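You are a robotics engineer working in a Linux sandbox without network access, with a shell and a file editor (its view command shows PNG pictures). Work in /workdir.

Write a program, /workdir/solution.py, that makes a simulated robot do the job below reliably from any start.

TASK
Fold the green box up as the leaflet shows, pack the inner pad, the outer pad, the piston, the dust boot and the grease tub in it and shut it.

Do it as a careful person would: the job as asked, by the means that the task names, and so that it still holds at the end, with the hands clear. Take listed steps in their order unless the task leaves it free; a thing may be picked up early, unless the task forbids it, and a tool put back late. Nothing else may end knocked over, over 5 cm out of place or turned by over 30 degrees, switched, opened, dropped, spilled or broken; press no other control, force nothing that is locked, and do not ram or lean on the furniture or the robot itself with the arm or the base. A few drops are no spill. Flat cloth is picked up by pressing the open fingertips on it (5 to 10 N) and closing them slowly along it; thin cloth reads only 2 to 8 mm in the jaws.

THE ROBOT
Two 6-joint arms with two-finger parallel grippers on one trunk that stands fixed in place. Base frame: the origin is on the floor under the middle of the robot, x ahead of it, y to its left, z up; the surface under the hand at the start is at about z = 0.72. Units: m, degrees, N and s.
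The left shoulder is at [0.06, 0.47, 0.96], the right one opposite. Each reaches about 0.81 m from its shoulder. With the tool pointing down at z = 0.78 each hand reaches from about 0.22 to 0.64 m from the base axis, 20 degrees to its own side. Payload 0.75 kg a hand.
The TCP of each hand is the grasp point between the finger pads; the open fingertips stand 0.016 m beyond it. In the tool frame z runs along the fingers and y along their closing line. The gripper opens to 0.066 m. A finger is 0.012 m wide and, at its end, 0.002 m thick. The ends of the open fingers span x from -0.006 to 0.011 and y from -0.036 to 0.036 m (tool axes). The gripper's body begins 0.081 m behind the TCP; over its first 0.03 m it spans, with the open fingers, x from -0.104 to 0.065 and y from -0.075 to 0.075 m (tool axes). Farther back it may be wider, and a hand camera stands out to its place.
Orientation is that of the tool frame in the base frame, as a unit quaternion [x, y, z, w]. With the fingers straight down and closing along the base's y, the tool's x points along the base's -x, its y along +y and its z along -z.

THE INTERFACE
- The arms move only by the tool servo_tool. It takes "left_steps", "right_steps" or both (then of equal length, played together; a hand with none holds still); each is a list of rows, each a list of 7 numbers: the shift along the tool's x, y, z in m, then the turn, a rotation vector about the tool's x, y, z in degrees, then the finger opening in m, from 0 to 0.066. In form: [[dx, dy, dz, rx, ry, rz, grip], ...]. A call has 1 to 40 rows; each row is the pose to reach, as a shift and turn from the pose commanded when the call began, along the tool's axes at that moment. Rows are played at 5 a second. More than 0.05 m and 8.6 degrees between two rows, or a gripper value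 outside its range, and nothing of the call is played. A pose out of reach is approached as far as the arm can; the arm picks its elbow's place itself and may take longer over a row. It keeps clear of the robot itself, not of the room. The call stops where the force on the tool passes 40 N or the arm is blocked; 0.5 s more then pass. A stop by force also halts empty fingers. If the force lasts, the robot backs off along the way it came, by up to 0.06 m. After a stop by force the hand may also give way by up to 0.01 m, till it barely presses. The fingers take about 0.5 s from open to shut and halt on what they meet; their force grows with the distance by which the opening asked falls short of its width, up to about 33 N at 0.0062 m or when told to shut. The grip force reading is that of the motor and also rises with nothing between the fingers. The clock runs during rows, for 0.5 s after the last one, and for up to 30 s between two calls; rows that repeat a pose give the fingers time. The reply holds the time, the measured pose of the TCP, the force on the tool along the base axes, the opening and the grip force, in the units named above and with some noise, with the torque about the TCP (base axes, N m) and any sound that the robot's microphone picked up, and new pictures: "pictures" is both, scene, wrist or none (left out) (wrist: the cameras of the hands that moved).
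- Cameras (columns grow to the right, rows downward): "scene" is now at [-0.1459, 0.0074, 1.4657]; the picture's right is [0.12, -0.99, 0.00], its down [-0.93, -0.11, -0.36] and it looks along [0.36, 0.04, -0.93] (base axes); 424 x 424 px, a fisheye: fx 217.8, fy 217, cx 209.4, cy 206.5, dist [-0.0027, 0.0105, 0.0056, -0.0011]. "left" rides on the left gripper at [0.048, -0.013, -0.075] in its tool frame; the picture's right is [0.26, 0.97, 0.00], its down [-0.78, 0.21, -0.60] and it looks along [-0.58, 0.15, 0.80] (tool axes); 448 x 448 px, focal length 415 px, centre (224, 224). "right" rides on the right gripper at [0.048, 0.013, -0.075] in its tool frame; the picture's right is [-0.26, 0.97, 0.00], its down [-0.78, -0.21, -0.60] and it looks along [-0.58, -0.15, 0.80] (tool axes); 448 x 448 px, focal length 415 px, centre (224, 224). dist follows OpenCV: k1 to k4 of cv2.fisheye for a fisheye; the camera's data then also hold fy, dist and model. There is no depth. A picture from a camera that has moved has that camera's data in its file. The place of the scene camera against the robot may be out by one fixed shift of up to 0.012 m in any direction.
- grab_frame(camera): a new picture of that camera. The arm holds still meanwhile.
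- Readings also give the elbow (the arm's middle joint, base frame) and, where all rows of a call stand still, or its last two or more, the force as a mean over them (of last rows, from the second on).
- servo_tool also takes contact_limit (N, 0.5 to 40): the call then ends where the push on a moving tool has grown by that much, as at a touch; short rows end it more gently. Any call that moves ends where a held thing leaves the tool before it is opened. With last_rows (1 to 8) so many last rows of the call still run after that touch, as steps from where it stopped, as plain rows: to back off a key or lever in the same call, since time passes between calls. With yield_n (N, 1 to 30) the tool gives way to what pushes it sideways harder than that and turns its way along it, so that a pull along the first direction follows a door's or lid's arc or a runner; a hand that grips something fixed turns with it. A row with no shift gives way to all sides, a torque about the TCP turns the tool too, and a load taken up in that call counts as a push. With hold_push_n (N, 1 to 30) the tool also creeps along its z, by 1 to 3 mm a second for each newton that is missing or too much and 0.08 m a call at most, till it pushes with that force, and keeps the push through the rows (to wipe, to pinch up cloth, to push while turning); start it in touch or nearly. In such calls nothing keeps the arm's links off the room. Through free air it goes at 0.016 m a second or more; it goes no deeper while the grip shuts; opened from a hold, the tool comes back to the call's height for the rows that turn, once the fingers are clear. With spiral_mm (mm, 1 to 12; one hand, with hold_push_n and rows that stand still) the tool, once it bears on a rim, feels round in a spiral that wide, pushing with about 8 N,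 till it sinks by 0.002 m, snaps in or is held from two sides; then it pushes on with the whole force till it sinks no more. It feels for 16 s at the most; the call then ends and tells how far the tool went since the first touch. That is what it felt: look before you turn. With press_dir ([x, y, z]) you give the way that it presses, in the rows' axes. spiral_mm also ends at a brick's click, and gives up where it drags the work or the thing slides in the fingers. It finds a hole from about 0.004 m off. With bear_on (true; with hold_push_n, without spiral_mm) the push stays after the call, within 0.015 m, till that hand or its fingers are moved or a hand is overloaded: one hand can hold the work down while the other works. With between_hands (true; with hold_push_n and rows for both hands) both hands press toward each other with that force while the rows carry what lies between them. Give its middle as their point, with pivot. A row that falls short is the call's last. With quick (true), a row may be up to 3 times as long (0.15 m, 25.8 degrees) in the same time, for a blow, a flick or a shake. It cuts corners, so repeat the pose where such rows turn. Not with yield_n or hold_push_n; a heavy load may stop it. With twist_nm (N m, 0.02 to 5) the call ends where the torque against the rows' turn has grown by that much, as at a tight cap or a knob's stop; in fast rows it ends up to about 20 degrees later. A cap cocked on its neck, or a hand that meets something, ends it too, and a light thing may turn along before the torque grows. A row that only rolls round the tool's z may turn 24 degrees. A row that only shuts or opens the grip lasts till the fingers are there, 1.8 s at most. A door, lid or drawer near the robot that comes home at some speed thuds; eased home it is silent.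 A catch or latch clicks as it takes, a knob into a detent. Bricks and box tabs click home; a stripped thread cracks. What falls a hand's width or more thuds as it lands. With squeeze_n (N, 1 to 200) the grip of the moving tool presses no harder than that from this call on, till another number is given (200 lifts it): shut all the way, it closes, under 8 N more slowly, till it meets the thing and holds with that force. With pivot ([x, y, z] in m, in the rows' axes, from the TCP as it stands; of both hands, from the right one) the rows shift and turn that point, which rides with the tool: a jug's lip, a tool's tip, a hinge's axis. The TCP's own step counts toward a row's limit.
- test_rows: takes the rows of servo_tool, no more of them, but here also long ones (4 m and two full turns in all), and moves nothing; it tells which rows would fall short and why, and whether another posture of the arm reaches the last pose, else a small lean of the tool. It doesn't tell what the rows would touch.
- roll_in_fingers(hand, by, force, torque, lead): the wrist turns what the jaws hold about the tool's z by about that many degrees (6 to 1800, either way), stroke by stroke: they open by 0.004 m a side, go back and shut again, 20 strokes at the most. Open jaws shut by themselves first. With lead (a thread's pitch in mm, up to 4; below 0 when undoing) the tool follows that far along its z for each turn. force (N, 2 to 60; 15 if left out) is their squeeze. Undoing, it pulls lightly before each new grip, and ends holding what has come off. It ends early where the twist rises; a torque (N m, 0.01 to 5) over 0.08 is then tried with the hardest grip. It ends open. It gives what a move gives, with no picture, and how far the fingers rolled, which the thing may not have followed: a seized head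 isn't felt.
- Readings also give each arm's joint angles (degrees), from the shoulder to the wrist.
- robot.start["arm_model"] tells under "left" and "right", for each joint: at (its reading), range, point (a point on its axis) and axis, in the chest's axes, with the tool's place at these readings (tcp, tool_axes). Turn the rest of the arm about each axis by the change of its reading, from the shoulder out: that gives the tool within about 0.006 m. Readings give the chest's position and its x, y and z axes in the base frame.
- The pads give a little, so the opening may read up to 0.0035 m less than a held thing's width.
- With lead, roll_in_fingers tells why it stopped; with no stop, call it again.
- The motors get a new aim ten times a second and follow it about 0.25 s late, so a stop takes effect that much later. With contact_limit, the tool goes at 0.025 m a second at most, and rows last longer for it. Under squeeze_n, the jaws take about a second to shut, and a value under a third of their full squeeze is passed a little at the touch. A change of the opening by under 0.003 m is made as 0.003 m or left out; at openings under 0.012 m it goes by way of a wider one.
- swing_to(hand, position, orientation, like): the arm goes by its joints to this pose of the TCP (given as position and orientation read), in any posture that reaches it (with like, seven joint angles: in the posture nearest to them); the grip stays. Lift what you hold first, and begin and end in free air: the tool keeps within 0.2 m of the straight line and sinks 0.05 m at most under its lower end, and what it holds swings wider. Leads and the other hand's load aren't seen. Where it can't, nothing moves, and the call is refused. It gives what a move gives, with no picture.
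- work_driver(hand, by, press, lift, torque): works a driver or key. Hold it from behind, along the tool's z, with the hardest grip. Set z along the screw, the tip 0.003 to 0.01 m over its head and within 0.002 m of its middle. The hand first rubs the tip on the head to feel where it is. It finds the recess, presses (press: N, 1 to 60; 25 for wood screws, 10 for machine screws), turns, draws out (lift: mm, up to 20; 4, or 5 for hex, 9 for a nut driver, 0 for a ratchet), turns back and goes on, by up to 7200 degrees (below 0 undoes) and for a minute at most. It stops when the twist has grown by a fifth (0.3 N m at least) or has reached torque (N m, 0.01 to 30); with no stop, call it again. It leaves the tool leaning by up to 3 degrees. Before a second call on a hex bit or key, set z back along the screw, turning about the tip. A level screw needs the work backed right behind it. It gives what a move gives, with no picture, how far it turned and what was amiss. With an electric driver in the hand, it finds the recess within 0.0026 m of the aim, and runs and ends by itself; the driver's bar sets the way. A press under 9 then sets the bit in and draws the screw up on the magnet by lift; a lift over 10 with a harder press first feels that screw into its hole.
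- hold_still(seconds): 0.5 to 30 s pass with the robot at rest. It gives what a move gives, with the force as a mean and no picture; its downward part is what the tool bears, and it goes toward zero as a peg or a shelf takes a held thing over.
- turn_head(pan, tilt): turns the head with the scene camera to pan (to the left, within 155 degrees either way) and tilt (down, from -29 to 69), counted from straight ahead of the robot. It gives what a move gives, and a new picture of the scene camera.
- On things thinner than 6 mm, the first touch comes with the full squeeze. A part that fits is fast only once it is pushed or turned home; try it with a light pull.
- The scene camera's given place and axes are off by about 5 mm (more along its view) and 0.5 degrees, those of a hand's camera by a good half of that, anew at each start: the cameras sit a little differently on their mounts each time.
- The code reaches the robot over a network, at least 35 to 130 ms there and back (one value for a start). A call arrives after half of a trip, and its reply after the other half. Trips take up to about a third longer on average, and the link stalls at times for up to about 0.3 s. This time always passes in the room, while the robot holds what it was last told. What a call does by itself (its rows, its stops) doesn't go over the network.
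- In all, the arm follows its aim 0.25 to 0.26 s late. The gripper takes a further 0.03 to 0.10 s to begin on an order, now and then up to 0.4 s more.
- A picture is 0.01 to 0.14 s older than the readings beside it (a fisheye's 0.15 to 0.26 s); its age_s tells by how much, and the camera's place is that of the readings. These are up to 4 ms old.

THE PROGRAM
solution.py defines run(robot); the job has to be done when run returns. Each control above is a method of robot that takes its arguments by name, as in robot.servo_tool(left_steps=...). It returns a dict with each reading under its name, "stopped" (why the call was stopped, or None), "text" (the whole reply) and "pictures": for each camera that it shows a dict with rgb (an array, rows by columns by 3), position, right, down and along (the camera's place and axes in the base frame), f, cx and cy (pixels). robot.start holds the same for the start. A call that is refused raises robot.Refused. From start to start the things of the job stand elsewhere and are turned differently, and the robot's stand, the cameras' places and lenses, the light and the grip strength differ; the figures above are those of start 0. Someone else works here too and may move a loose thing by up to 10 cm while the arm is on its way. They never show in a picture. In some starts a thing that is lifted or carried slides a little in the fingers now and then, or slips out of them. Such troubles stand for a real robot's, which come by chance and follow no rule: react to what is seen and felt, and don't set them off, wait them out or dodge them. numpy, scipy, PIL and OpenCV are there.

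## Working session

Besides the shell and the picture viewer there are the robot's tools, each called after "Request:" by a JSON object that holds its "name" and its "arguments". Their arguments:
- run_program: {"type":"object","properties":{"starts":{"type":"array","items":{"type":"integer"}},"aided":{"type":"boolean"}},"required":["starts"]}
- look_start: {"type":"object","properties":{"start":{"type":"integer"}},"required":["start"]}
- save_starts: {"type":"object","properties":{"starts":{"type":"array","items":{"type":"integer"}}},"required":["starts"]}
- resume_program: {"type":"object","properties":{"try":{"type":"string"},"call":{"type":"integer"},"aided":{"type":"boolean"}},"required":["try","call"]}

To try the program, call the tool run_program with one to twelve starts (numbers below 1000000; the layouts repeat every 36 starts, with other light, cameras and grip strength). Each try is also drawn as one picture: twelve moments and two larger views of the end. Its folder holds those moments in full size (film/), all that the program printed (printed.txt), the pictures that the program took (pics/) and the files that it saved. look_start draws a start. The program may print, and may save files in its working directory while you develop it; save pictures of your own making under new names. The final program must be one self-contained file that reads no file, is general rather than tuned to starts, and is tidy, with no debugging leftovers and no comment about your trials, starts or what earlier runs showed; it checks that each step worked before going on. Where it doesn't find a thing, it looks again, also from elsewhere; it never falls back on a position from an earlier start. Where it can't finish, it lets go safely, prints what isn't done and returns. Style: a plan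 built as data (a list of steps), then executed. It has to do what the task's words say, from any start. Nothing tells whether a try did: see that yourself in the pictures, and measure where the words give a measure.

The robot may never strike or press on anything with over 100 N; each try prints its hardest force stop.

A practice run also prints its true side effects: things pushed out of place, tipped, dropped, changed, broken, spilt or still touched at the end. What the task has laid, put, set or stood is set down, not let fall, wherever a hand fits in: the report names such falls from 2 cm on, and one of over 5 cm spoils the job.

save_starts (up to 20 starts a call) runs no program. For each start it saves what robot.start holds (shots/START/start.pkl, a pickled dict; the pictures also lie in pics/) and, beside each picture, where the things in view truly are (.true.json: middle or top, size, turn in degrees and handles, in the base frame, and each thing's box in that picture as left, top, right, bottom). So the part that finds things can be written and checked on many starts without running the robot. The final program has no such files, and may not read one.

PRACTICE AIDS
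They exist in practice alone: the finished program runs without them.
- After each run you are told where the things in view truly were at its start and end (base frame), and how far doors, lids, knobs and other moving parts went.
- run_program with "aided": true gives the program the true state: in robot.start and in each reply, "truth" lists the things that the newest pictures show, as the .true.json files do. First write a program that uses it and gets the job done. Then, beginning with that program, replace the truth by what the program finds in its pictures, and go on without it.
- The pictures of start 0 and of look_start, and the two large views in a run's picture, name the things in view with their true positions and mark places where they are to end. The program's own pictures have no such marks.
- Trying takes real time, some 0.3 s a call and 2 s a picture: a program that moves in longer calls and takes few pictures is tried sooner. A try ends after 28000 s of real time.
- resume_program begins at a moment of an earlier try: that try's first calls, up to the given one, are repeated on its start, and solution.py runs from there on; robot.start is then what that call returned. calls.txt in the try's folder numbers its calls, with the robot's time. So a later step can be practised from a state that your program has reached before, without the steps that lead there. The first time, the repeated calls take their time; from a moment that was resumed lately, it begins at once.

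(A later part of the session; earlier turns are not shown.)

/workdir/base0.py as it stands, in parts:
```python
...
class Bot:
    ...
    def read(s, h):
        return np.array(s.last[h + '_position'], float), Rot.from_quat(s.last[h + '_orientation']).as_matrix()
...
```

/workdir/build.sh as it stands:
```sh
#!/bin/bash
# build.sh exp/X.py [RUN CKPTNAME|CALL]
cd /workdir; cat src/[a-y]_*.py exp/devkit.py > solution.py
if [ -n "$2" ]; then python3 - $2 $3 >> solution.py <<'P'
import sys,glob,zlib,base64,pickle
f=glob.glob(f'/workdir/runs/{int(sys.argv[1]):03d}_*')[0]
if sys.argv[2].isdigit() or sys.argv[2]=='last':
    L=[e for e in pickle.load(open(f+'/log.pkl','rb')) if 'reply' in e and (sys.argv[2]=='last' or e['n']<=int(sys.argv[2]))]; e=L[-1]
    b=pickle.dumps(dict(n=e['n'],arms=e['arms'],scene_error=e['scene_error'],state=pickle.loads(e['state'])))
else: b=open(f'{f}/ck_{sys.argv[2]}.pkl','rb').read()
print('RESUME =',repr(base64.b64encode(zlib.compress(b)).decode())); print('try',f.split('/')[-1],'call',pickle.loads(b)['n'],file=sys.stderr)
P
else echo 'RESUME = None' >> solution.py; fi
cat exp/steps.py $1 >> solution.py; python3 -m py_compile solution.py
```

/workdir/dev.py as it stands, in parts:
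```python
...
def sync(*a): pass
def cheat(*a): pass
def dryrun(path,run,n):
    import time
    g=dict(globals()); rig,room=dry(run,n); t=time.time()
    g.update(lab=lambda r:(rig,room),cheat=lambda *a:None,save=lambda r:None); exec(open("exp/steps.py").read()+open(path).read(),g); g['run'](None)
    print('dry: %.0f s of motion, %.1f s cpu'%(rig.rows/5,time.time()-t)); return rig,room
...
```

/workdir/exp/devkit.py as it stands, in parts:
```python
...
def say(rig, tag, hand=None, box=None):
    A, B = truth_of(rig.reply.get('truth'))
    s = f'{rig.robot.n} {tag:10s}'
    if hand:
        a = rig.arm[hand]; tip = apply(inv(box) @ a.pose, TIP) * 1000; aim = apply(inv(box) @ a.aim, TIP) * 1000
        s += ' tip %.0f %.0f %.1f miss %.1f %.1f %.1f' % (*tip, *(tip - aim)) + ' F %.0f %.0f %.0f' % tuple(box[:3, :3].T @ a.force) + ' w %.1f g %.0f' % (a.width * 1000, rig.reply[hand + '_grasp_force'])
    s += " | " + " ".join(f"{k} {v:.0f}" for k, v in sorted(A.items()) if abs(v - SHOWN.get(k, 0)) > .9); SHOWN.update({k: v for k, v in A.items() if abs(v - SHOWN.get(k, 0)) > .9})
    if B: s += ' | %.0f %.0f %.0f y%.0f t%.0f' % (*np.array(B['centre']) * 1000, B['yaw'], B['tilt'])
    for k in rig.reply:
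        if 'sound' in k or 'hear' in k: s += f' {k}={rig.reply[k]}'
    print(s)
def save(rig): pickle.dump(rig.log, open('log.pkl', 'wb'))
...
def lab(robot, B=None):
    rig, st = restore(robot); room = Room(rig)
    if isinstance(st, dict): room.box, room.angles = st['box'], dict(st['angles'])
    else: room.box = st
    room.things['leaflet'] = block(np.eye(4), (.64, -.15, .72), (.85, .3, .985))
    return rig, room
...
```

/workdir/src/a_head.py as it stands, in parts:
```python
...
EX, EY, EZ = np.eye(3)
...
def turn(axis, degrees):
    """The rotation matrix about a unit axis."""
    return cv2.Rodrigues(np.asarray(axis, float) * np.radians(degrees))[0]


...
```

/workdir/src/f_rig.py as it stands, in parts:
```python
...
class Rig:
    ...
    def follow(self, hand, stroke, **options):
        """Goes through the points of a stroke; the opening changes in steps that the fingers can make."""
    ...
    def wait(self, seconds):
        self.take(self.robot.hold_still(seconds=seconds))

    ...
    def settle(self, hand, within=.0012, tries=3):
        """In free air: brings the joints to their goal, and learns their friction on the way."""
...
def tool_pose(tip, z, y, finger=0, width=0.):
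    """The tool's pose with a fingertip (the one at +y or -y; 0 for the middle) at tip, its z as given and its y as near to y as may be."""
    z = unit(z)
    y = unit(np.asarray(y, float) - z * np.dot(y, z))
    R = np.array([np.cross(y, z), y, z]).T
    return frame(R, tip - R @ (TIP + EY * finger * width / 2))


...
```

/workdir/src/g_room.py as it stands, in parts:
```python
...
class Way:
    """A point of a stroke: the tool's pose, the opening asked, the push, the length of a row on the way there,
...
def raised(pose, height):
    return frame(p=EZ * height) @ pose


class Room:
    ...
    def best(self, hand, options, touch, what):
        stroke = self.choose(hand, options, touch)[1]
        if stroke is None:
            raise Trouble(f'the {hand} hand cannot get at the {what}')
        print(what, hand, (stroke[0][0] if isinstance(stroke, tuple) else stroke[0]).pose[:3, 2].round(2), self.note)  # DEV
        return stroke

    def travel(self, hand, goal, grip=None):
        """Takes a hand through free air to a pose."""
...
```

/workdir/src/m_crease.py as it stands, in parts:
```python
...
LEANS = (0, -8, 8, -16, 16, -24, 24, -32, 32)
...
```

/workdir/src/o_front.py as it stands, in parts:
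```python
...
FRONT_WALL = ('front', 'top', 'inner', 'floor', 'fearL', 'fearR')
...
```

View /workdir/v/a.png

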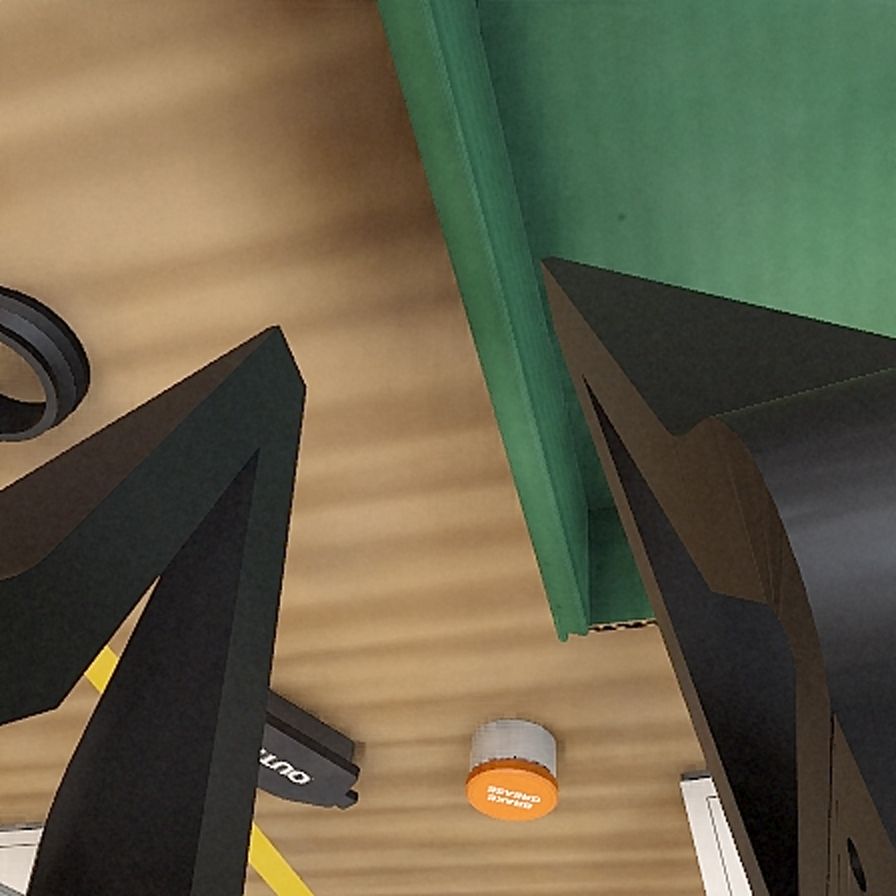

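```bash
cd /workdir; cat src/g_room.py src/k_shift.py
```

```text
# ---------------------------------------------------------------- keeping clear

def _hand_balls():
    """Balls that cover a hand, in its tool axes: x, y, z, radius, and the finger that each rides on."""
    balls = [(x, y, -85, 15, 0) for x in (-10, 10) for y in range(-63, 64, 21)]
    balls += [(x, y, -79, 16, 0) for x in (33, 52) for y in (-18, 0, 18)]
    balls += [(x, 0, -114, 26, 0) for x in (-82, -56, -30)]
    balls += [(0, 0, z, radius, 0) for z, radius in ((-128, 42), (-163, 46), (-200, 44))]
    for s in (-1, 1):
        for up in (2, 8, 15, 23, 33, 45, 60):
            radius = 1.5 + .18 * up
            balls += [(x, s * (1 + .26 * up), 16 - up, radius, s) for x in (-2.5 - .36 * up + radius, 3, 8.2 + .3 * up - radius)]
    balls = np.array(balls, float)
    return balls[:, :3] / 1000, balls[:, 3] / 1000, balls[:, 4]


BALL_POINT, BALL_RADIUS, BALL_FINGER = _hand_balls()
ARM_SHARES = np.linspace(.12, 1, 8)[:, None]
RADII = np.r_[BALL_RADIUS, .056, .056, .053, .044, .04, .04, .04, .04]
ON_FINGER = np.r_[BALL_FINGER != 0, np.zeros(len(ARM_SHARES), bool)]


def arm_balls(arm, q, width):
    """The middles of the balls that cover a hand and its forearm."""
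    _, points, _ = links(arm.hand, q)
    hand = apply(arm.true_pose(q), BALL_POINT + np.outer(BALL_FINGER, EY) * width / 2)
    return np.vstack([hand, points[3] + (points[2] - points[3]) * ARM_SHARES])


def block(pose, low, high):
    """A solid between two corners, in the axes of a pose."""
    low, high = np.asarray(low, float), np.asarray(high, float)
    return inv(pose @ frame(p=(low + high) / 2)), (high - low) / 2


def distances(points, solids):
    """How far each point lies outside of the nearest solid."""
    if not solids:
        return np.full(len(points), 1.)
    T, half = (np.array(column) for column in zip(*solids))
    d = np.abs(points @ T[:, :3, :3].transpose(0, 2, 1) + T[:, None, :3, 3]) - half[:, None]
    return (np.linalg.norm(np.maximum(d, 0), axis=2) + np.minimum(d.max(2), 0)).min(0)


DECK = block(np.eye(4), (-.5, -.8, TABLE + .02), (.183, .8, .836))
BENCH = block(np.eye(4), (0, -1, 0), (1.2, 1, TABLE))


class Way:
    """A point of a stroke: the tool's pose, the opening asked, the push, the length of a row on the way there,
    the opening expected, and how many rows it stays."""

    def __init__(self, pose, grip, force=(0, 0, 0), step=.025, width=None, wait=0):
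        self.pose, self.grip, self.force, self.step, self.wait = pose, grip, np.asarray(force, float), step, wait
        self.width = grip if width is None else width


def raised(pose, height):
    return frame(p=EZ * height) @ pose


class Room:
    """What stands on the bench, and the motions that keep clear of it."""

    def __init__(self, rig):
        self.rig = rig
        self.box, self.angles = None, {}
        self.things = {}
        self.load = {h: np.zeros((0, 4)) for h in HANDS}

    def panels(self, but=(), above=0.):
        frames = panel_frames(self.angles)
        return [block(self.box @ frames[name], (*outline.min(0), 0), (*outline.max(0), CARD))
                for name, (_, _, _, outline) in PANELS.items()
                if name not in but and self.box is not None and (outline @ frames[name][2, :2]).max() + frames[name][2, 3] > above - CARD]

    def gauge(self, hand, touch=None, beside=None):
        """A function that tells how clear a posture is. The fingers may meet the bench and what touch names.
        The other hand is where it stands now, or at the point beside."""
        arm, other = (self.rig.arm[h] for h in (hand, OTHER[hand]))
        others = arm_balls(other, other.joints(beside.pose), beside.width) if beside else arm_balls(other, other.q, other.width)
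        fixed = [DECK] + [solid for name, solid in self.things.items() if name not in (touch or ())]
        for_body = [BENCH] + self.panels()
        for_fingers = for_body if touch is None else self.panels(touch, .008)
        load = self.load[hand]

        def clearance(q, width):
            balls = arm_balls(arm, q, width)
            gaps = np.minimum(distances(balls, fixed), (np.linalg.norm(balls[:, None] - others, axis=2) - RADII).min(1) - .004) - RADII
            body = distances(balls[~ON_FINGER], for_body) - RADII[~ON_FINGER]
            fingers = distances(balls[ON_FINGER], for_fingers) - RADII[ON_FINGER]
            least = min(gaps.min(), body.min(), fingers.min())
            if len(load):
                least = min(least, (distances(apply(arm.true_pose(q), load[:, :3]), fixed + for_fingers) - load[:, 3]).min())
            return least
        return clearance

    def choose(self, hand, options, touch=(), beside=None, room=.012):
        """The best of some strokes, each given with a cost of its own, as (cost, stroke); the stroke is None if none will do.
        A stroke is a list of points, or a tuple of such lists."""
        arm, clearance = self.rig.arm[hand], self.gauge(hand, touch, beside)
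        best = (np.inf, None)
        for cost, stroke in sorted(options, key=lambda option: option[0]):
            if cost >= best[0]:
                break
            joints, free, ways = [None], np.inf, sum(stroke, []) if isinstance(stroke, tuple) else stroke
            for way in ways:
                joints.append(arm.joints(way.pose, joints[-1]))
                free = min(free, slack(joints[-1]))
                if free < 3.5 or joints[-1][4] * joints[1][4] < 0:
                    break
            else:
                cost += 3 * max(0, 1 - free / 14) + abs(joints[1][5] - arm.goal[5]) / 1500
                gap = min(clearance(q, way.width) for q, way in zip(joints[1:], ways)) if cost < best[0] else 0
                cost += 5 * max(0, 1 - gap / room)
                if gap > .001 and cost < best[0]:
                    best = (cost, stroke)
                    self.note = f'cost {cost:.2f} slack {free:.0f} gap {gap * 1000:.0f} q {joints[1].round()}'  # DEV
        return best

    def pair(self, holder, holds, held, options, touch):
        """The hold that goes best with one of the other hand's strokes, as (cost of both, hold)."""
        costs = sorted((self.choose(holder, [option], held) for option in holds), key=lambda pair: pair[0])
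        best = (np.inf, None)
        for cost, stroke in costs[:16]:
            if cost < best[0]:
                best = min(best, (cost + self.choose(OTHER[holder], options, touch, stroke[-1])[0], stroke), key=lambda pair: pair[0])
        return best

    def best(self, hand, options, touch, what):
        stroke = self.choose(hand, options, touch)[1]
        if stroke is None:
            raise Trouble(f'the {hand} hand cannot get at the {what}')
        print(what, hand, (stroke[0][0] if isinstance(stroke, tuple) else stroke[0]).pose[:3, 2].round(2), self.note)  # DEV
        return stroke

    def travel(self, hand, goal, grip=None):
        """Takes a hand through free air to a pose."""
        arm, clearance = self.rig.arm[hand], self.gauge(hand)
        if arm.astray:
            self.rig.swing(hand, raised(arm.read, .01), arm.q)
        grip = arm.grip if grip is None else grip
        width = max(grip, arm.width)
        start, end, park = arm.goal, arm.joints(goal), arm.joints(PARK[hand])
        ends = [clearance(q, width) for q in (start, end)]

        def lifted(q, height):
            pose = arm.true_pose(q)
            return arm.joints(frame(p=(0, SIDE[hand] * height[1], height[0])) @ pose, q)

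        def worst(route):
            legs = [a + (b - a) * s for a, b in zip(route, route[1:]) for s in np.linspace(0, 1, 3 + int(np.abs(b - a).max() / 5))]
            return min(clearance(q, width) for q in legs)

        heights = ((.04, 0), (.06, .05), (.1, .02), (.1, .1), (.16, .08), (.14, .18))
        routes = [[start, end]] + [[start, lifted(start, h), lifted(end, h), end] for h in heights]
        routes += [[start, lifted(start, h), np.r_[park[:5], (start[5] + end[5]) / 2], lifted(end, h), end] for h in heights]
        best = (-np.inf, None)
        for route in routes:
            if all(q is not None for q in route) and min(map(slack, route[1:])) > 1:
                best = max(best, (worst(route), route), key=lambda pair: pair[0])
                if best[0] > min(.02, min(ends) - .001):
                    break
        if best[0] < min(.003, min(ends) - .002):
            raise Trouble(f'the {hand} hand finds no free way')
        rows = []
        for q in best[1][1:]:
            rows += self.rig.track(hand, self.rig.sweep(hand, q), grip, after=rows)
        if not self.rig.send({hand: rows}):
            raise Trouble(f'the {hand} hand was stopped on its way')

    def park(self, hand):
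        self.travel(hand, PARK[hand])
# ---------------------------------------------------------------- holding and shifting the box with shut fingertips

def leaning(hand, point, leans=(0, 12, 22, 32), rolls=range(0, 360, 45), away=None):
    """Ways to point the tool down at a point, leaning toward its shoulder or another way, as (cost, z, y)."""
    away = unit((SHOULDER[hand] - point) * (1, 1, 0)) if away is None else away
    for lean in leans:
        R = turn(np.cross(EZ, away), lean)
        for roll in rolls:
            yield lean / 30, R @ -EZ, R @ turn(EZ, roll) @ away


def shift_blank(room, goal, press=9.):
    """Slides the blank to a pose, with a fingertip of each hand on it."""
    rig, start = room.rig, room.box
    spots = {'left': [(x, y) for y in (.17, .1, .04) for x in (0, .075, -.075)], 'right': [(x, y) for y in (-.15, -.1, -.04) for x in (0, .075, -.075)]}
    strokes, chosen = {}, {}
    for hand in HANDS:
        options = []
        for k, spot in enumerate(spots[hand]):
            points = [apply(T, (*spot, CARD)) for T in (start, blend(start, goal, .5), goal)]
            for cost, z, y in leaning(hand, points[1]):
                stroke = [Way(tool_pose(p, z, y), 0.) for p in (points[0] + EZ * .06, *points, points[2] + EZ * .06)]
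                options.append((cost + .4 * (k // 3) + abs(spot[0]) * 3, stroke))
        stroke = room.choose(hand, options, NAMES)[1]
        if stroke is None:
            raise Trouble(f'the {hand} hand cannot reach the blank')
        print(hand, apply(inv(start) @ stroke[1].pose, TIP).round(3), stroke[1].pose[:3, 2].round(2), room.note)  # DEV
        room.travel(hand, stroke[0].pose, 0.)
        strokes[hand] = stroke
    spots = {h: apply(inv(start) @ s[1].pose, TIP) for h, s in strokes.items()}
    count = int(max(np.linalg.norm(apply(goal, p) - apply(start, p)) for p in spots.values()) / .01) + 2
    tracks = {}
    for hand, spot in spots.items():
        arm, R = rig.arm[hand], strokes[hand][0].pose[:3, :3]
        drag = .6 * press * unit(apply(goal, spot) - apply(start, spot) + 1e-6)
        rows = [(0, height, 0, 0) for height in (.04, .02, .01, .005, 0)] + [(0, 0, 1, 0)] * 2
        rows += [(s, 0, 1, 1) for s in np.linspace(0, 1, count)] + [(1, 0, 1, 1), (1, 0, 1, 0), (1, 0, .4, 0), (1, .01, 0, 0), (1, .035, 0, 0), (1, .06, 0, 0)]
        joints = [arm.goal]
        for s, height, _, _ in rows:
            joints.append(arm.joints(frame(R, apply(blend(start, goal, s), spot) + EZ * height - R @ TIP), joints[-1]))
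        tracks[hand] = rig.track(hand, joints[1:], 0., [drag * along - EZ * press * down for _, _, down, along in rows])
    rig.send(tracks)
    room.box = goal


def finger_end(depth):
    """The corners of the last stretch of the finger at +y, from its tip."""
    return np.array([(x, y, -up) for up in (0, depth) for x in (-.0049 - .364 * up, .0046 + .25 * up) for y in (.1 * up, .002 + .425 * up)])


def hold_options(room, hand, spots, away, force=17., backing=False, lean=24):
    """Ways to press a flat panel down at one of some spots, with the tool leaning away from the other hand's work.
    With backing, the spot is the foot of a side wall, and the fingers stand where they keep that wall from leaning in."""
    options, away = [], room.box[:3, :3] @ unit(away)
    for k, spot in enumerate(spots):
        point = apply(room.box, (*spot, CARD))
        for cost, z, y in leaning(hand, point, (lean, lean + 7, lean - 7, lean + 14), range(0, 360, 90 if backing else 45), away):
            down = over = tool_pose(point, z, y)
            if backing:
                outward = np.sign(spot[0]) * room.box[:3, 0]
                shut = np.vstack([finger_end(.046 / -z[2]) * (1, s, 1) for s in (1, -1)])
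                down = frame(p=-outward * (shut @ down[:3, :3].T @ outward).max()) @ down
                over = frame(p=-outward * .018) @ down
            options.append((.3 * k + abs(cost - lean / 30) + .6 * abs(np.dot(down[:3, 0], away)),
                            [Way(raised(over, .07), 0.), Way(raised(over, .025), 0.), Way(raised(down, .008), 0., step=.012), Way(down, 0., step=.004),
                             Way(down, 0., -EZ * force, wait=1)]))
    return options


def hold(room, hand, panel, spots, away, work=None, **how):
    options, held = hold_options(room, hand, spots, away, **how), (panel, 'sideL', 'sideR') if how.get('backing') else (panel,)
    if work:
        cost, stroke = room.pair(hand, options, held, *work)
        if stroke is None:
            raise Trouble('no way for both hands')
        options = [(0, stroke)]
        print('pair cost %.2f' % cost)  # DEV
    stroke = room.best(hand, options, held, panel)
    room.travel(hand, stroke[0].pose, 0.)
    room.rig.follow(hand, stroke[1:])


def let_go(room, hand):
    arm = room.rig.arm[hand]
    room.rig.follow(hand, [Way(arm.aim, arm.grip), Way(raised(arm.aim, .01), arm.grip, step=.006), Way(raised(arm.aim, .07), arm.grip)])


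def drag(room, hand, goal, spots=((0, 0),), force=14.):
    """Slides the box without turning it, by a fingertip on its floor."""
    way, options = (goal - room.box[:3, 3]) * (1, 1, 0), []
    for k, spot in enumerate(spots):
        point = apply(room.box, (*spot, CARD))
        for cost, z, y in leaning(hand, point):
            down, there = (tool_pose(p, z, y) for p in (point, point + way))
            options.append((.3 * k + cost, [Way(raised(down, .08), 0.), Way(raised(down, .012), 0.), Way(down, 0., step=.004), Way(down, 0., -EZ * force, wait=1),
                                            Way(there, 0., force * (.6 * unit(way) - EZ), .01, wait=1), Way(there, 0., -force * EZ, wait=1)]))
    stroke = room.best(hand, options, NAMES, 'floor')
    room.travel(hand, stroke[0].pose, 0.)
    room.rig.follow(hand, stroke[1:])
    room.box = frame(p=way) @ room.box
    let_go(room, hand)
```

```bash
cd /workdir; cat src/m_crease.py src/n_ears.py
```

```text
# ---------------------------------------------------------------- creasing a panel while the other hand holds its neighbour flat
# A crease's axes: origin on the table under the hinge, x toward the panel that stays flat, z up.
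# A flat panel is first pinched up by its edge. Once it keeps a small angle, the outer finger gets under it and takes it along its arc.
# Card springs back, so it is bent too far and held there for some seconds.

LEANS = (0, -8, 8, -16, 16, -24, 24, -32, 32)
YIELD, CREASE_MOMENT = 14., 1.25


def set_of(bend, held=False):
    """The angle that a crease keeps after it was bent this far."""
    return max(0., (.655 if held else .56) * (bend - YIELD))


def crease_axes(name, along):
    """A crease's axes in the flat blank, at a distance along its hinge."""
    _, point, axis, _ = PANELS[name]
    return frame(np.array([np.cross(axis, EZ), axis, EZ]).T, point * (1, 1, 0) + axis * along)


def crease_size(name):
    """How far a panel stands out from its hinge, and the force at its edge that bends it."""
    outline = PANELS[name][3]
    corners = apply(inv(crease_axes(name, 0)), np.c_[outline, np.zeros(len(outline))])
    length = -corners[:, 0].min()
    return length, CREASE_MOMENT * np.ptp(corners[:, 1]) / length


def face_point(radius, angle):
    """A point of a folded panel's outer face, in its crease's axes."""
    c, s = np.cos(np.radians(angle)), np.sin(np.radians(angle))
    return vec(-radius * c - CARD / 2 * s, 0, CARD / 2 + radius * s - CARD / 2 * c)


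def jaw_pose(crease, point, tilt, width, lean, side, finger):
    """The tool's pose with its inner (1) or outer (-1) fingertip at a point. It tilts about the hinge, and leans along it."""
    z = turn(EY, tilt) @ turn(EX, lean) @ -EZ
    lowest = .0047 * abs(np.sin(np.radians(lean)))
    return crease @ tool_pose(point + turn(EY, tilt) @ EZ * lowest, z, side * turn(EY, tilt) @ EX, side * finger, width)


def pinch_stroke(crease, length, start, lean, side, goal=40.):
    """The inner fingertip presses the flat neighbour, the outer one squeezes the edge, and the hand tilts about the first."""
    inner = vec(WIDE - .0045 + face_point(length, start)[0], 0, CARD)
    press, push = crease[:3, :3] @ (0, 0, -15), crease[:3, :3] @ (4, 0, -14)

    def reach(bend):
        x, _, z = face_point(length, bend) - inner
        return np.degrees(np.arctan2(z, -x)), np.hypot(x, z)

    def at(height, tilt, width):
        return jaw_pose(crease, inner + EZ * height, tilt, width, lean, side, 1)

    above, near, down = (at(height, -3.2, WIDE) for height in (.065, .01, 0))
    path = [(reach(bend)[0] - reach(start)[0] - 3.2, reach(bend)[1]) for bend in np.linspace(start, goal, 7)]
    over = [Way(at(0, tilt, width), width - .011, push, .02, width) for tilt, width in path]
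    over[0].wait, over[-1].wait = 2, 2
    free = at(0, path[-1][0], WIDE)
    return ([Way(above, WIDE), Way(near, WIDE)], [Way(down, WIDE, step=.004), Way(down, WIDE, press, wait=1), *over],
            [Way(free, WIDE, press / 2, wait=1), Way(raised(free, .015), WIDE), Way(raised(near, .025), WIDE)])


def rub_stroke(crease, length, force, lean, side, goal=58.):
    """The outer fingertip comes down on the table, bears on the panel's edge and takes it up by friction."""
    def at(point, bend=0.):
        return jaw_pose(crease, point, -4 + .25 * bend, WIDE, lean, side, -1)

    def push(size, slant):
        return crease[:3, :3] @ turn(EY, slant) @ EX * size

    foot = vec(-length - .007, 0, 0)
    up = [Way(at(foot), WIDE, push(4, 90), .004, wait=1), Way(at(foot + EX * .007), WIDE, push(1.6 * force, 35), .003, wait=2)]
    up += [Way(at(face_point(length, bend), bend), WIDE, push(force * (1.5 + .7 * bend / goal), max(0, bend - 25)), .005) for bend in np.linspace(4, goal, 9)]
    up[-1].wait = 2
    return ([Way(at(foot + EZ * .07), WIDE), Way(at(foot + EZ * .01), WIDE)], up,
            [Way(at(face_point(length, goal) + (-.022, 0, .005), goal), WIDE), Way(at(foot + EZ * .05), WIDE)])


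def arc_stroke(crease, length, force, start, goal, tilt, lean, side):
    """The outer finger gets under the panel's edge, takes it along its arc, and lets it come back."""
    first = np.clip(face_point(length, start)[2] - .001, .004, .012)

    def at(bend, gap=0., height=0.):
        overlap = np.interp(bend, (30, 80), (first, .012))
        by_edge = face_point(length, bend) + overlap * (turn(EY, tilt) @ (.1, 0, -1))
        by_tip = face_point(length - overlap, bend)
        point = by_edge + (by_tip - by_edge) * np.interp(bend - tilt, (80, 95), (0, 1))
        return jaw_pose(crease, point + (-gap, 0, height), tilt, WIDE, lean, side, -1)

    def push(bend):
        size = np.interp(bend, (0, 35, 70, 130), (2.5 + force, 3.5 + force, 2 + force, 1.4 * force))
        return crease[:3, :3] @ turn(EY, max(0, bend - 90)) @ EX * size

    angles = [a for a in (*range(11, 50, 7), *range(54, 180, 9)) if start + 3 < a < goal - 3] + [goal]
    up = [Way(at(start, .008), WIDE, step=.006), Way(at(start), WIDE, push(start) * (start < 30), .004, wait=1)]
    up += [Way(at(bend), WIDE, push(bend), .006 if bend < 40 else .012) for bend in angles]
    rest = max(set_of(goal), start, 30)
    back = [Way(at(bend), WIDE, push(bend) * (bend - rest) / (goal - rest), .015) for bend in np.arange(goal - 15, rest, -15)]
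    return [Way(at(start, .008, .05), WIDE), Way(at(start, .008, .008), WIDE)], up, back + [Way(at(rest, .008), WIDE), Way(at(rest, .008, .05), WIDE)]


def play(room, hand, parts, linger=0., squeeze=200):
    """Plays a stroke of three parts: the way there, the work, and, after holding the card bent for a while, the way back."""
    rig, (toward, work, back) = room.rig, parts
    room.travel(hand, toward[0].pose, toward[0].grip)
    rig.follow(hand, toward[1:])
    rig.settle(hand)
    done = rig.follow(hand, work, squeeze_n=squeeze)
    sync(rig, room, 'work', hand)  # DEV
    if done and linger:
        done = rig.press_home(hand, work[-1].force, linger)
        sync(rig, room, 'held', hand)  # DEV
    if not done:
        back = [Way(rig.arm[hand].aim, back[-1].grip, wait=1), Way(raised(rig.arm[hand].aim, .05), back[-1].grip)]
    return rig.follow(hand, back, squeeze_n=200) and done


def lift_edge(room, hand, name, alongs):
    """Pinches a flat panel up by its edge."""
    start, length = room.angles.get(name, 0.), crease_size(name)[0]
    options = [(abs(lean) / 8 + .2 * k, pinch_stroke(room.box @ crease_axes(name, along), length, start, lean, side))
               for k, along in enumerate(alongs) for lean in LEANS[:7] for side in (1, -1)]
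    play(room, hand, room.best(hand, options, (name, PANELS[name][0]), name), squeeze=10)
    room.angles[name] = max(start, 5.)


def take_over(room, hand, name, alongs, goal, linger):
    """Bends a panel whose edge is off the table to an angle."""
    start = room.angles[name]
    options = [(abs(lean) / 20 + .2 * k + abs(tilt + 5) / 8, arc_stroke(room.box @ crease_axes(name, along), *crease_size(name), start, goal, tilt, lean, side))
               for k, along in enumerate(alongs) for tilt in (-5, -2) for lean in LEANS for side in (1, -1)]
    play(room, hand, room.best(hand, options, (name, PANELS[name][0]), name), linger)
    room.angles[name] = max(start, set_of(goal, linger > 4))
# ---------------------------------------------------------------- folding an ear in
# An ear's axes: origin at the foot of its hinge, x along the side wall, y into the box, z up the hinge.
# One finger sweeps round the hinge behind the ear, and then pinches it to the wall against the other.

EAR_TOP = .0457


def ear_axes(room, name):
    side = PANELS[name][0]
    across, along = np.sign(PANELS[side][1][0]), -np.sign(PANELS[name][1][1])
    T = room.box @ panel_frames(room.angles)[side]
    return apply(T, (PANELS[side][1][0], PANELS[name][1][1], CARD / 2)), T[:3, :3] @ np.array([along * EY, EZ, across * EX]).T


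def ear_stroke(foot, axes, z, side, start, goal, radius=.035, depth=.016):
    """The stroke that takes an ear from start to goal and back until it stands free."""
    wall, inward, up = axes.T
    R = tool_pose(np.zeros(3), z, side * inward * (1, 1, 0))[:3, :3]
    pusher, other = (finger_end(depth) * (1, s, 1) @ R.T for s in (side, -side))
    closing = side * R[:, 1]

    def pushing(angle, gap):
        c, s = np.cos(np.radians(angle)), np.sin(np.radians(angle))
        along, behind = -c * wall + s * inward, -s * wall - c * inward
        out = np.interp(angle, (-50, 0), (.025, radius))
        tip = foot + up * (EAR_TOP - depth) + along * (out - (pusher @ along).mean()) + behind * (CARD / 2 + gap - (pusher @ behind).min())
        return tip, (np.dot(tip - foot, inward) + (other @ inward).max() + CARD / 2) / np.dot(closing, inward)

    def at(angle, gap=0., height=0.):
        tip, width = pushing(angle, gap)
        if angle < 90:
            width = pushing(min(90, angle + 40), gap)[1]
        width = np.clip(width + np.interp(angle, (100, 135), (.012, -.001)), 0, WIDE)
        return frame(R, tip + EZ * height - R @ (TIP + EY * side * width / 2)), width

    first = min(start, 0) if start < 40 else start
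    ways = [at(first, .008, .05), at(first, .008, -.004)] + [at(a, 0, np.interp(a, (40, 110), (-.004, 0))) for a in np.arange(first, goal, 11.)] + [at(goal)]
    stroke = [Way(pose, width, step=.01 if k else .025) for k, (pose, width) in enumerate(ways)]
    stroke[-1].grip, stroke[-1].wait = 0., 3
    return stroke + [Way(*at(a, gap, height), step=.015) for a, gap, height in ((160, 0, 0), (140, 0, 0), (120, 0, 0), (100, .002, 0), (90, .004, .005), (90, .004, .05))]


def ear_options(room, name, goal=172):
    foot, axes = ear_axes(room, name)
    outward, wall = unit(-axes[:, 1] * (1, 1, 0)), axes[:, 0]
    options = []
    for tilt in (8, 0, -8):
        for lean in (-16, -24, -32, -39):
            z = -unit(EZ + outward * np.tan(np.radians(tilt)) + wall * np.tan(np.radians(lean)))
            options += [(abs(lean) / 20 + (8 - tilt) / 16, ear_stroke(foot, axes, z, side, room.angles.get(name, 0.), goal)) for side in (1, -1)]
    return options, (name, PANELS[name][0])


def fold_ear(room, hand, name, goal=172):
    rig = room.rig
    stroke = room.best(hand, *ear_options(room, name, goal), name)
    room.travel(hand, stroke[0].pose, stroke[0].grip)
    for a, b, f in ((1, 11, 200), (11, -12, 200), (-12, -6, 12)): rig.follow(hand, stroke[a:b], squeeze_n=f); sync(rig, room, name, hand)  # DEV
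    rig.follow(hand, stroke[-6:], squeeze_n=200)
    room.angles[name] = set_of(goal)


def upright_options(room, name):
    """Strokes that push a side wall in until its ears stand on the floor."""
    outward, options = np.sign(PANELS[name][1][0]) * EX, []
    for along in (-.04, -.015, .015, .04):
        for lean in LEANS:
            for tilt in (10, 0):
                for y in (EY, -EY):
                    R = tool_pose(np.zeros(3), -(EZ + outward * np.tan(np.radians(tilt)) + EY * np.tan(np.radians(lean))), y)[:3, :3]
                    shut = np.vstack([finger_end(.015 / -R[2, 2]) * (1, s, 1) for s in (1, -1)]) @ R.T
                    far, near = (room.box @ frame(R, outward * (x - (shut @ outward).min()) + (0, along, .034) - R @ TIP) for x in (.124, .099))
                    options.append((abs(lean) / 20 + (10 - tilt) / 10, [Way(raised(far, .05), 0.), Way(far, 0.), Way(near, 0., room.box[:3, :3] @ outward * -2, .005, wait=1),
                                                                         Way(far, 0., step=.012), Way(raised(far, .05), 0.)]))
    return options, (name,)


def set_upright(room, hand, name):
    stroke = room.best(hand, *upright_options(room, name), name)
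    room.travel(hand, stroke[0].pose, 0.)
    room.rig.follow(hand, stroke[1:3]); sync(room.rig, room, 'nudge', hand)  # DEV
    room.rig.follow(hand, stroke[3:])
    room.angles[name] = 90
```

```bash
cd /workdir
cat >> src/o_front.py <<'E'


def press_ridge(room, hand, force=24.):
    """Two fingertips press the rolled wall's top down, which drives its tabs into their slots."""
    options = []
    for lean in LEANS[:5]:
        for side in (1, -1):
            down = room.box @ tool_pose((0, -.0715, .052), turn(EX, lean) @ -EZ, side * EX)
            options.append((abs(lean) / 8, [Way(raised(down, .05), .04), Way(raised(down, .008), .04), Way(down, .04, step=.004), Way(down, .04, -EZ * force / 2),
                                            Way(down, .04, -EZ * force, wait=8), Way(down, .04), Way(raised(down, .05), .04)]))
    stroke = room.best(hand, options, FRONT_WALL, 'front wall')
    room.travel(hand, stroke[0].pose, stroke[0].grip)
    room.rig.follow(hand, stroke[1:2])
    room.rig.settle(hand)
    for a, b in ((2, 4), (4, 5), (5, 9)): room.rig.follow(hand, stroke[a:b]); sync(room.rig, room, 'ridge', hand); print(room.rig.reply['text'][-200:] if 'click' in room.rig.reply['text'] else '')  # DEV
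E
cat > exp/e7.py <<'E'
def run(robot):
    rig, room = lab(robot)
    try:
        press_ridge(room, 'right'); cheat(rig, room, 'right'); sync(rig, room, 'SET')
    except Trouble as e: print('TROUBLE', e)
    finally:
        save(rig)
E
python3 -c "
from dev import *
dryrun('exp/e7.py',57,315)"; ./build.sh exp/e7.py 57 last
```

```text
front wall right [ 0.  0. -1.] cost 0.06 slack 24 gap 51 q [ 51.  42.  69.   0.  69. 145.]



dry: 9 s of motion, 0.0 s cputry 057_start34 call 314
```

```bash
cd /workdir; python3 - <<'E'
s=open('build.sh').read()
s=s.replace("b=pickle.dumps(dict(n=e['n'],","n=[int(l.split()[0]) for l in open(f+'/calls.txt') if l.split()[0].isdigit() and abs(float(l.split()[1])-e['reply']['time'])<.06 and 'grab' not in l][-1]\n    b=pickle.dumps(dict(n=n,")
open('build.sh','w').write(s)
E
./build.sh exp/e7.py 57 last
```

```text
try 057_start34 call 315
```

Request:
{"name": "resume_program", "arguments": {"try": "057_start34", "call": 315, "aided": true}}

```text
start 34: the program ran to its end; ended at 674 s after 9 calls; force stops 0; side effects: pad box is still touched; picture: runs/058_start34/film.png
truly, at the start (base frame, m): green box middle [0.419, 0.02, 0.721], turned -4.0 degrees; inner pad middle [0.285, -0.14, 0.728], turned -55.0 degrees; green box inside top [0.419, 0.022, 0.723], turned -4.0 degrees; outer pad middle [0.587, -0.21, 0.728], turned -152.0 degrees; piston middle [0.32, -0.273, 0.733], turned 165.0 degrees; dust boot middle [0.4, -0.21, 0.728], turned -4.0 degrees; grease tub middle [0.615, -0.116, 0.732], turned -122.0 degrees; green box back wall middle [0.426, 0.12, 0.721], turned to -0.0 degrees (shut 90.0, open 0.0); green box left side middle [0.293, 0.028, 0.721], turned to 0.0 degrees (shut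 90.0, open 0.0); green box front wall middle [0.412, -0.081, 0.721], turned to -0.0 degrees (shut 90.0, open 0.0); green box right side middle [0.544, 0.011, 0.721], turned to 0.0 degrees (shut 90.0, open 0.0); green box left back ear middle [0.3, 0.128, 0.721], turned to 0.0 degrees (shut 90.0, open 0.0); green box right back ear middle [0.551, 0.111, 0.721], turned to 0.0 degrees (shut 90.0, open 0.0); green box wall top middle [0.41, -0.108, 0.721], turned to -0.0 degrees (shut 90.0, open 0.0); green box lid middle [0.432, 0.216, 0.721], turned to 0.0 degrees (shut 90.0, open 0.0); green box left front ear middle [0.286, -0.074, 0.721], turned to -0.0 degrees (shut 90.0, open 0.0)
truly, at the end (base frame, m): green box middle [0.398, 0.011, 0.721], turned -2.0 degrees; inner pad middle [0.284, -0.191, 0.728], turned -42.0 degrees; green box inside top [0.398, 0.013, 0.723], turned -2.0 degrees; piston middle [0.32, -0.273, 0.733], turned 165.0 degrees; dust boot middle [0.402, -0.211, 0.728], turned -6.0 degrees; green box back wall middle [0.402, 0.112, 0.722], turned to 0.2 degrees (shut 90.0, open 0.0); green box wall top middle [0.395, -0.062, 0.771], turned to 69.8 degrees (shut 90.0, open 0.0); green box right back ear middle [0.475, 0.081, 0.745], turned to 90.1 degrees (shut 90.0, open 0.0); green box inner wall middle [0.395, -0.058, 0.748], turned to 108.1 degrees (shut 90.0, open 0.0); green box front wall middle [0.395, -0.065, 0.746], turned to 89.7 degrees (shut 90.0, open 0.0); green box right side middle [0.499, 0.007, 0.746], turned to 91.4 degrees (shut 90.0, open 0.0); green box left side middle [0.297, 0.015, 0.746], turned to 91.4 degrees (shut 90.0, open 0.0); green box lid middle [0.406, 0.207, 0.722], turned to -0.2 degrees (shut 90.0, open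 0.0); green box left lid wing middle [0.291, 0.215, 0.722], turned to 0.3 degrees (shut 90.0, open 0.0); green box lid flap middle [0.409, 0.298, 0.722], turned to 0.2 degrees (shut 90.0, open 0.0); leaflet middle [0.711, 0.167, 0.853], turned -82.0 degrees
truly, parts that move: green box back wall turns from 90 (shut) to 0 (open) degrees: -0 at the start, -0 to 0.4 on the way, 0.2 at the end; green box left side turns from 90 (shut) to 0 (open) degrees: 0 at the start, 0 to 91.9 on the way, 91.4 at the end; green box front wall turns from 90 (shut) to 0 (open) degrees: -0 at the start, -0 to 90.6 on the way, 89.7 at the end; green box right side turns from 90 (shut) to 0 (open) degrees: 0 at the start, 0 to 91.9 on the way, 91.4 at the end; green box left back ear turns from 90 (shut) to 0 (open) degrees: 0 at the start, 0 to 0 on the way, 0 at the end; green box right back ear turns from 90 (shut) to 0 (open) degrees: 0 at the start, 0 to 90.1 on the way, 90.1 at the end; green box wall top turns from 90 (shut) to 0 (open) degrees: -0 at the start, -0 to 98.8 on the way, 69.8 at the end; green box lid turns from 90 (shut) to 0 (open) degrees: 0 at the start, -0.2 to 0 on the way, -0.2 at the end
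front wall right [ 0.  0. -1.] cost 0.06 slack 24 gap 51 q [ 51.  42.  69.   0.  69. 145.]
321 ridge      tip 0 -72 51.9 miss 0.2 -0.4 -0.1 F -5 -7 15 w 39.7 g 0 | bearR 90 fearR 90 front 90 inner 108 sideL 91 sideR 91 top 70 | 398 11 721 y-2 t0

322 ridge      tip 0 -72 51.8 miss 0.2 -0.4 -0.2 F 1 3 24 w 39.7 g 0 |  | 398 11 721 y-2 t0

323 ridge      tip 0 -73 99.9 miss 0.5 -1.1 -2.1 F -0 0 -7 w 39.7 g 0 |  | 398 11 721 y-2 t0

324 SET        |  | 398 11 721 y-2 t0
```

```bash
cd /workdir; cat > exp/e8.py <<'E'
def run(robot):
    rig, room = lab(robot)
    try:
        hand = 'right'
        def at(z, w, side, tilt=-3): return room.box @ tool_pose((0, -.0733, z), turn(EX, tilt) @ -EZ, side * EY)
        opts = [(0, [Way(at(.09, .03, s), .03), Way(at(.02, .03, s), .03), Way(at(.02, .03, s), 0., wait=5, width=.009)]) for s in (1, -1)]
        stroke = room.best(hand, opts, FRONT_WALL, 'front')
        room.travel(hand, stroke[0].pose, .03); rig.follow(hand, stroke[1:2]); rig.settle(hand)
        P = stroke[1].pose
        rig.follow(hand, stroke[2:], squeeze_n=7); sync(rig, room, 'light', hand)
        rig.wait(3); sync(rig, room, 'wait', hand)
        for f in (8, 16):
            rig.follow(hand, [Way(P, 0., -EZ * f, wait=5)]); sync(rig, room, 'down', hand)
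        rig.follow(hand, [Way(P, 0., wait=5)], squeeze_n=14); sync(rig, room, 'firm', hand)
        for f in (12, 24):
            rig.follow(hand, [Way(P, 0., -EZ * f, wait=5)]); sync(rig, room, 'down', hand)
        rig.follow(hand, [Way(rig.arm[hand].pose, .03, wait=2), Way(stroke[0].pose, .03)], squeeze_n=200)
        cheat(rig, room, 'right'); sync(rig, room, 'SET')
    except Trouble as e: print('TROUBLE', e)
    finally:
        save(rig)
E
sed -i "s/f\"{k} {v:.0f}\" for k, v in sorted(A.items()) if abs(v - SHOWN.get(k, 0)) > .9); SHOWN.update({k: v for k, v in A.items() if abs(v - SHOWN.get(k, 0)) > .9})/f\"{k} {v:.1f}\" for k, v in sorted(A.items()) if abs(v - SHOWN.get(k, 0)) > .45); SHOWN.update({k: v for k, v in A.items() if abs(v - SHOWN.get(k, 0)) > .45})/" exp/devkit.py
python3 - <<'E'
s=open('/workdir/exp/devkit.py').read()
s=s.replace("if 'sound' in k or 'hear' in k:","if 'sound' in k or 'hear' in k or k != 'text' and 'click' in str(rig.reply[k])[:200]:")
open('/workdir/exp/devkit.py','w').write(s)
E
./build.sh exp/e8.py 57 last
```

```text
try 057_start34 call 315
```

Request:
{"name": "resume_program", "arguments": {"try": "057_start34", "call": 315, "aided": true}}

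```text
start 34: the program ran to its end; ended at 682 s after 11 calls; force stops 0; side effects: pad box is still touched; picture: runs/059_start34/film.png
truly, at the start (base frame, m): green box middle [0.419, 0.02, 0.721], turned -4.0 degrees; inner pad middle [0.285, -0.14, 0.728], turned -55.0 degrees; green box inside top [0.419, 0.022, 0.723], turned -4.0 degrees; outer pad middle [0.587, -0.21, 0.728], turned -152.0 degrees; piston middle [0.32, -0.273, 0.733], turned 165.0 degrees; dust boot middle [0.4, -0.21, 0.728], turned -4.0 degrees; grease tub middle [0.615, -0.116, 0.732], turned -122.0 degrees; green box back wall middle [0.426, 0.12, 0.721], turned to -0.0 degrees (shut 90.0, open 0.0); green box left side middle [0.293, 0.028, 0.721], turned to 0.0 degrees (shut 90.0, open 0.0); green box front wall middle [0.412, -0.081, 0.721], turned to -0.0 degrees (shut 90.0, open 0.0); green box right side middle [0.544, 0.011, 0.721], turned to 0.0 degrees (shut 90.0, open 0.0); green box left back ear middle [0.3, 0.128, 0.721], turned to 0.0 degrees (shut 90.0, open 0.0); green box right back ear middle [0.551, 0.111, 0.721], turned to 0.0 degrees (shut 90.0, open 0.0); green box wall top middle [0.41, -0.108, 0.721], turned to -0.0 degrees (shut 90.0, open 0.0); green box lid middle [0.432, 0.216, 0.721], turned to 0.0 degrees (shut 90.0, open 0.0); green box left front ear middle [0.286, -0.074, 0.721], turned to -0.0 degrees (shut 90.0, open 0.0)
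truly, at the end (base frame, m): green box middle [0.398, 0.011, 0.721], turned -2.0 degrees; inner pad middle [0.284, -0.191, 0.728], turned -42.0 degrees; green box inside top [0.398, 0.013, 0.723], turned -2.0 degrees; outer pad middle [0.587, -0.21, 0.728], turned -152.0 degrees; piston middle [0.32, -0.273, 0.733], turned 165.0 degrees; dust boot middle [0.402, -0.211, 0.728], turned -6.0 degrees; grease tub middle [0.615, -0.116, 0.732], turned -122.0 degrees; green box back wall middle [0.402, 0.112, 0.722], turned to 0.2 degrees (shut 90.0, open 0.0); green box wall top middle [0.395, -0.063, 0.77], turned to 79.8 degrees (shut 90.0, open 0.0); green box right back ear middle [0.475, 0.081, 0.745], turned to 90.1 degrees (shut 90.0, open 0.0); green box inner wall middle [0.395, -0.059, 0.747], turned to 99.2 degrees (shut 90.0, open 0.0); green box front wall middle [0.395, -0.066, 0.746], turned to 89.5 degrees (shut 90.0, open 0.0); green box right side middle [0.499, 0.007, 0.746], turned to 91.4 degrees (shut 90.0, open 0.0); green box left side middle [0.297, 0.015, 0.746], turned to 91.4 degrees (shut 90.0, open 0.0); green box lid middle [0.406, 0.207, 0.722], turned to -0.2 degrees (shut 90.0, open 0.0); green box left lid wing middle [0.291, 0.215, 0.722], turned to 0.3 degrees (shut 90.0, open 0.0)
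truly, parts that move: green box back wall turns from 90 (shut) to 0 (open) degrees: -0 at the start, -0 to 0.2 on the way, 0.2 at the end; green box left side turns from 90 (shut) to 0 (open) degrees: 0 at the start, 0 to 91.4 on the way, 91.4 at the end; green box front wall turns from 90 (shut) to 0 (open) degrees: -0 at the start, -0 to 90.4 on the way, 89.5 at the end; green box right side turns from 90 (shut) to 0 (open) degrees: 0 at the start, 0 to 91.4 on the way, 91.4 at the end; green box left back ear turns from 90 (shut) to 0 (open) degrees: 0 at the start, 0 to 0 on the way, 0 at the end; green box right back ear turns from 90 (shut) to 0 (open) degrees: 0 at the start, 0 to 90.1 on the way, 90.1 at the end; green box wall top turns from 90 (shut) to 0 (open) degrees: -0 at the start, -0 to 80.2 on the way, 79.8 at the end; green box lid turns from 90 (shut) to 0 (open) degrees: 0 at the start, -0.2 to 0 on the way, -0.2 at the end
front right [-0.   -0.05 -1.  ] cost 0.00 slack 19 gap 31 q [52. 45. 66. -2. 71. 56.]
318 light      tip 0 -73 17.0 miss 0.4 0.6 -3.0 F -0 1 6 w 9.9 g 10 | bearR 90.1 front 89.9 inner 109.1 sideL 91.4 sideR 91.4 top 69.4 | 398 11 721 y-2 t0
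319 wait       tip 1 -73 16.9 miss 0.6 0.3 -3.1 F -1 -0 5 w 9.0 g 8 | front 90.4 inner 108.2 top 71.9 | 398 11 721 y-2 t0
320 down       tip 1 -73 15.9 miss 0.5 0.2 -4.1 F 5 8 10 w 9.3 g 8 | front 89.7 inner 100.7 top 79.7 | 398 11 721 y-2 t0
321 down       tip 0 -73 14.3 miss 0.3 0.3 -5.7 F 5 9 12 w 9.3 g 8 | inner 100.2 top 80.2 | 398 11 721 y-2 t0 heard=click, click
322 firm       tip 0 -73 14.4 miss 0.2 -0.0 -5.6 F -4 -4 1 w 9.0 g 14 |  | 398 11 721 y-2 t0
323 down       tip 0 -73 14.3 miss 0.1 0.0 -5.7 F -7 -7 8 w 9.0 g 14 |  | 398 11 721 y-2 t0
324 down       tip -0 -73 13.6 miss -0.1 0.0 -6.4 F 9 13 18 w 9.0 g 14 |  | 398 11 721 y-2 t0
326 SET        | inner 99.2 | 398 11 721 y-2 t0
```

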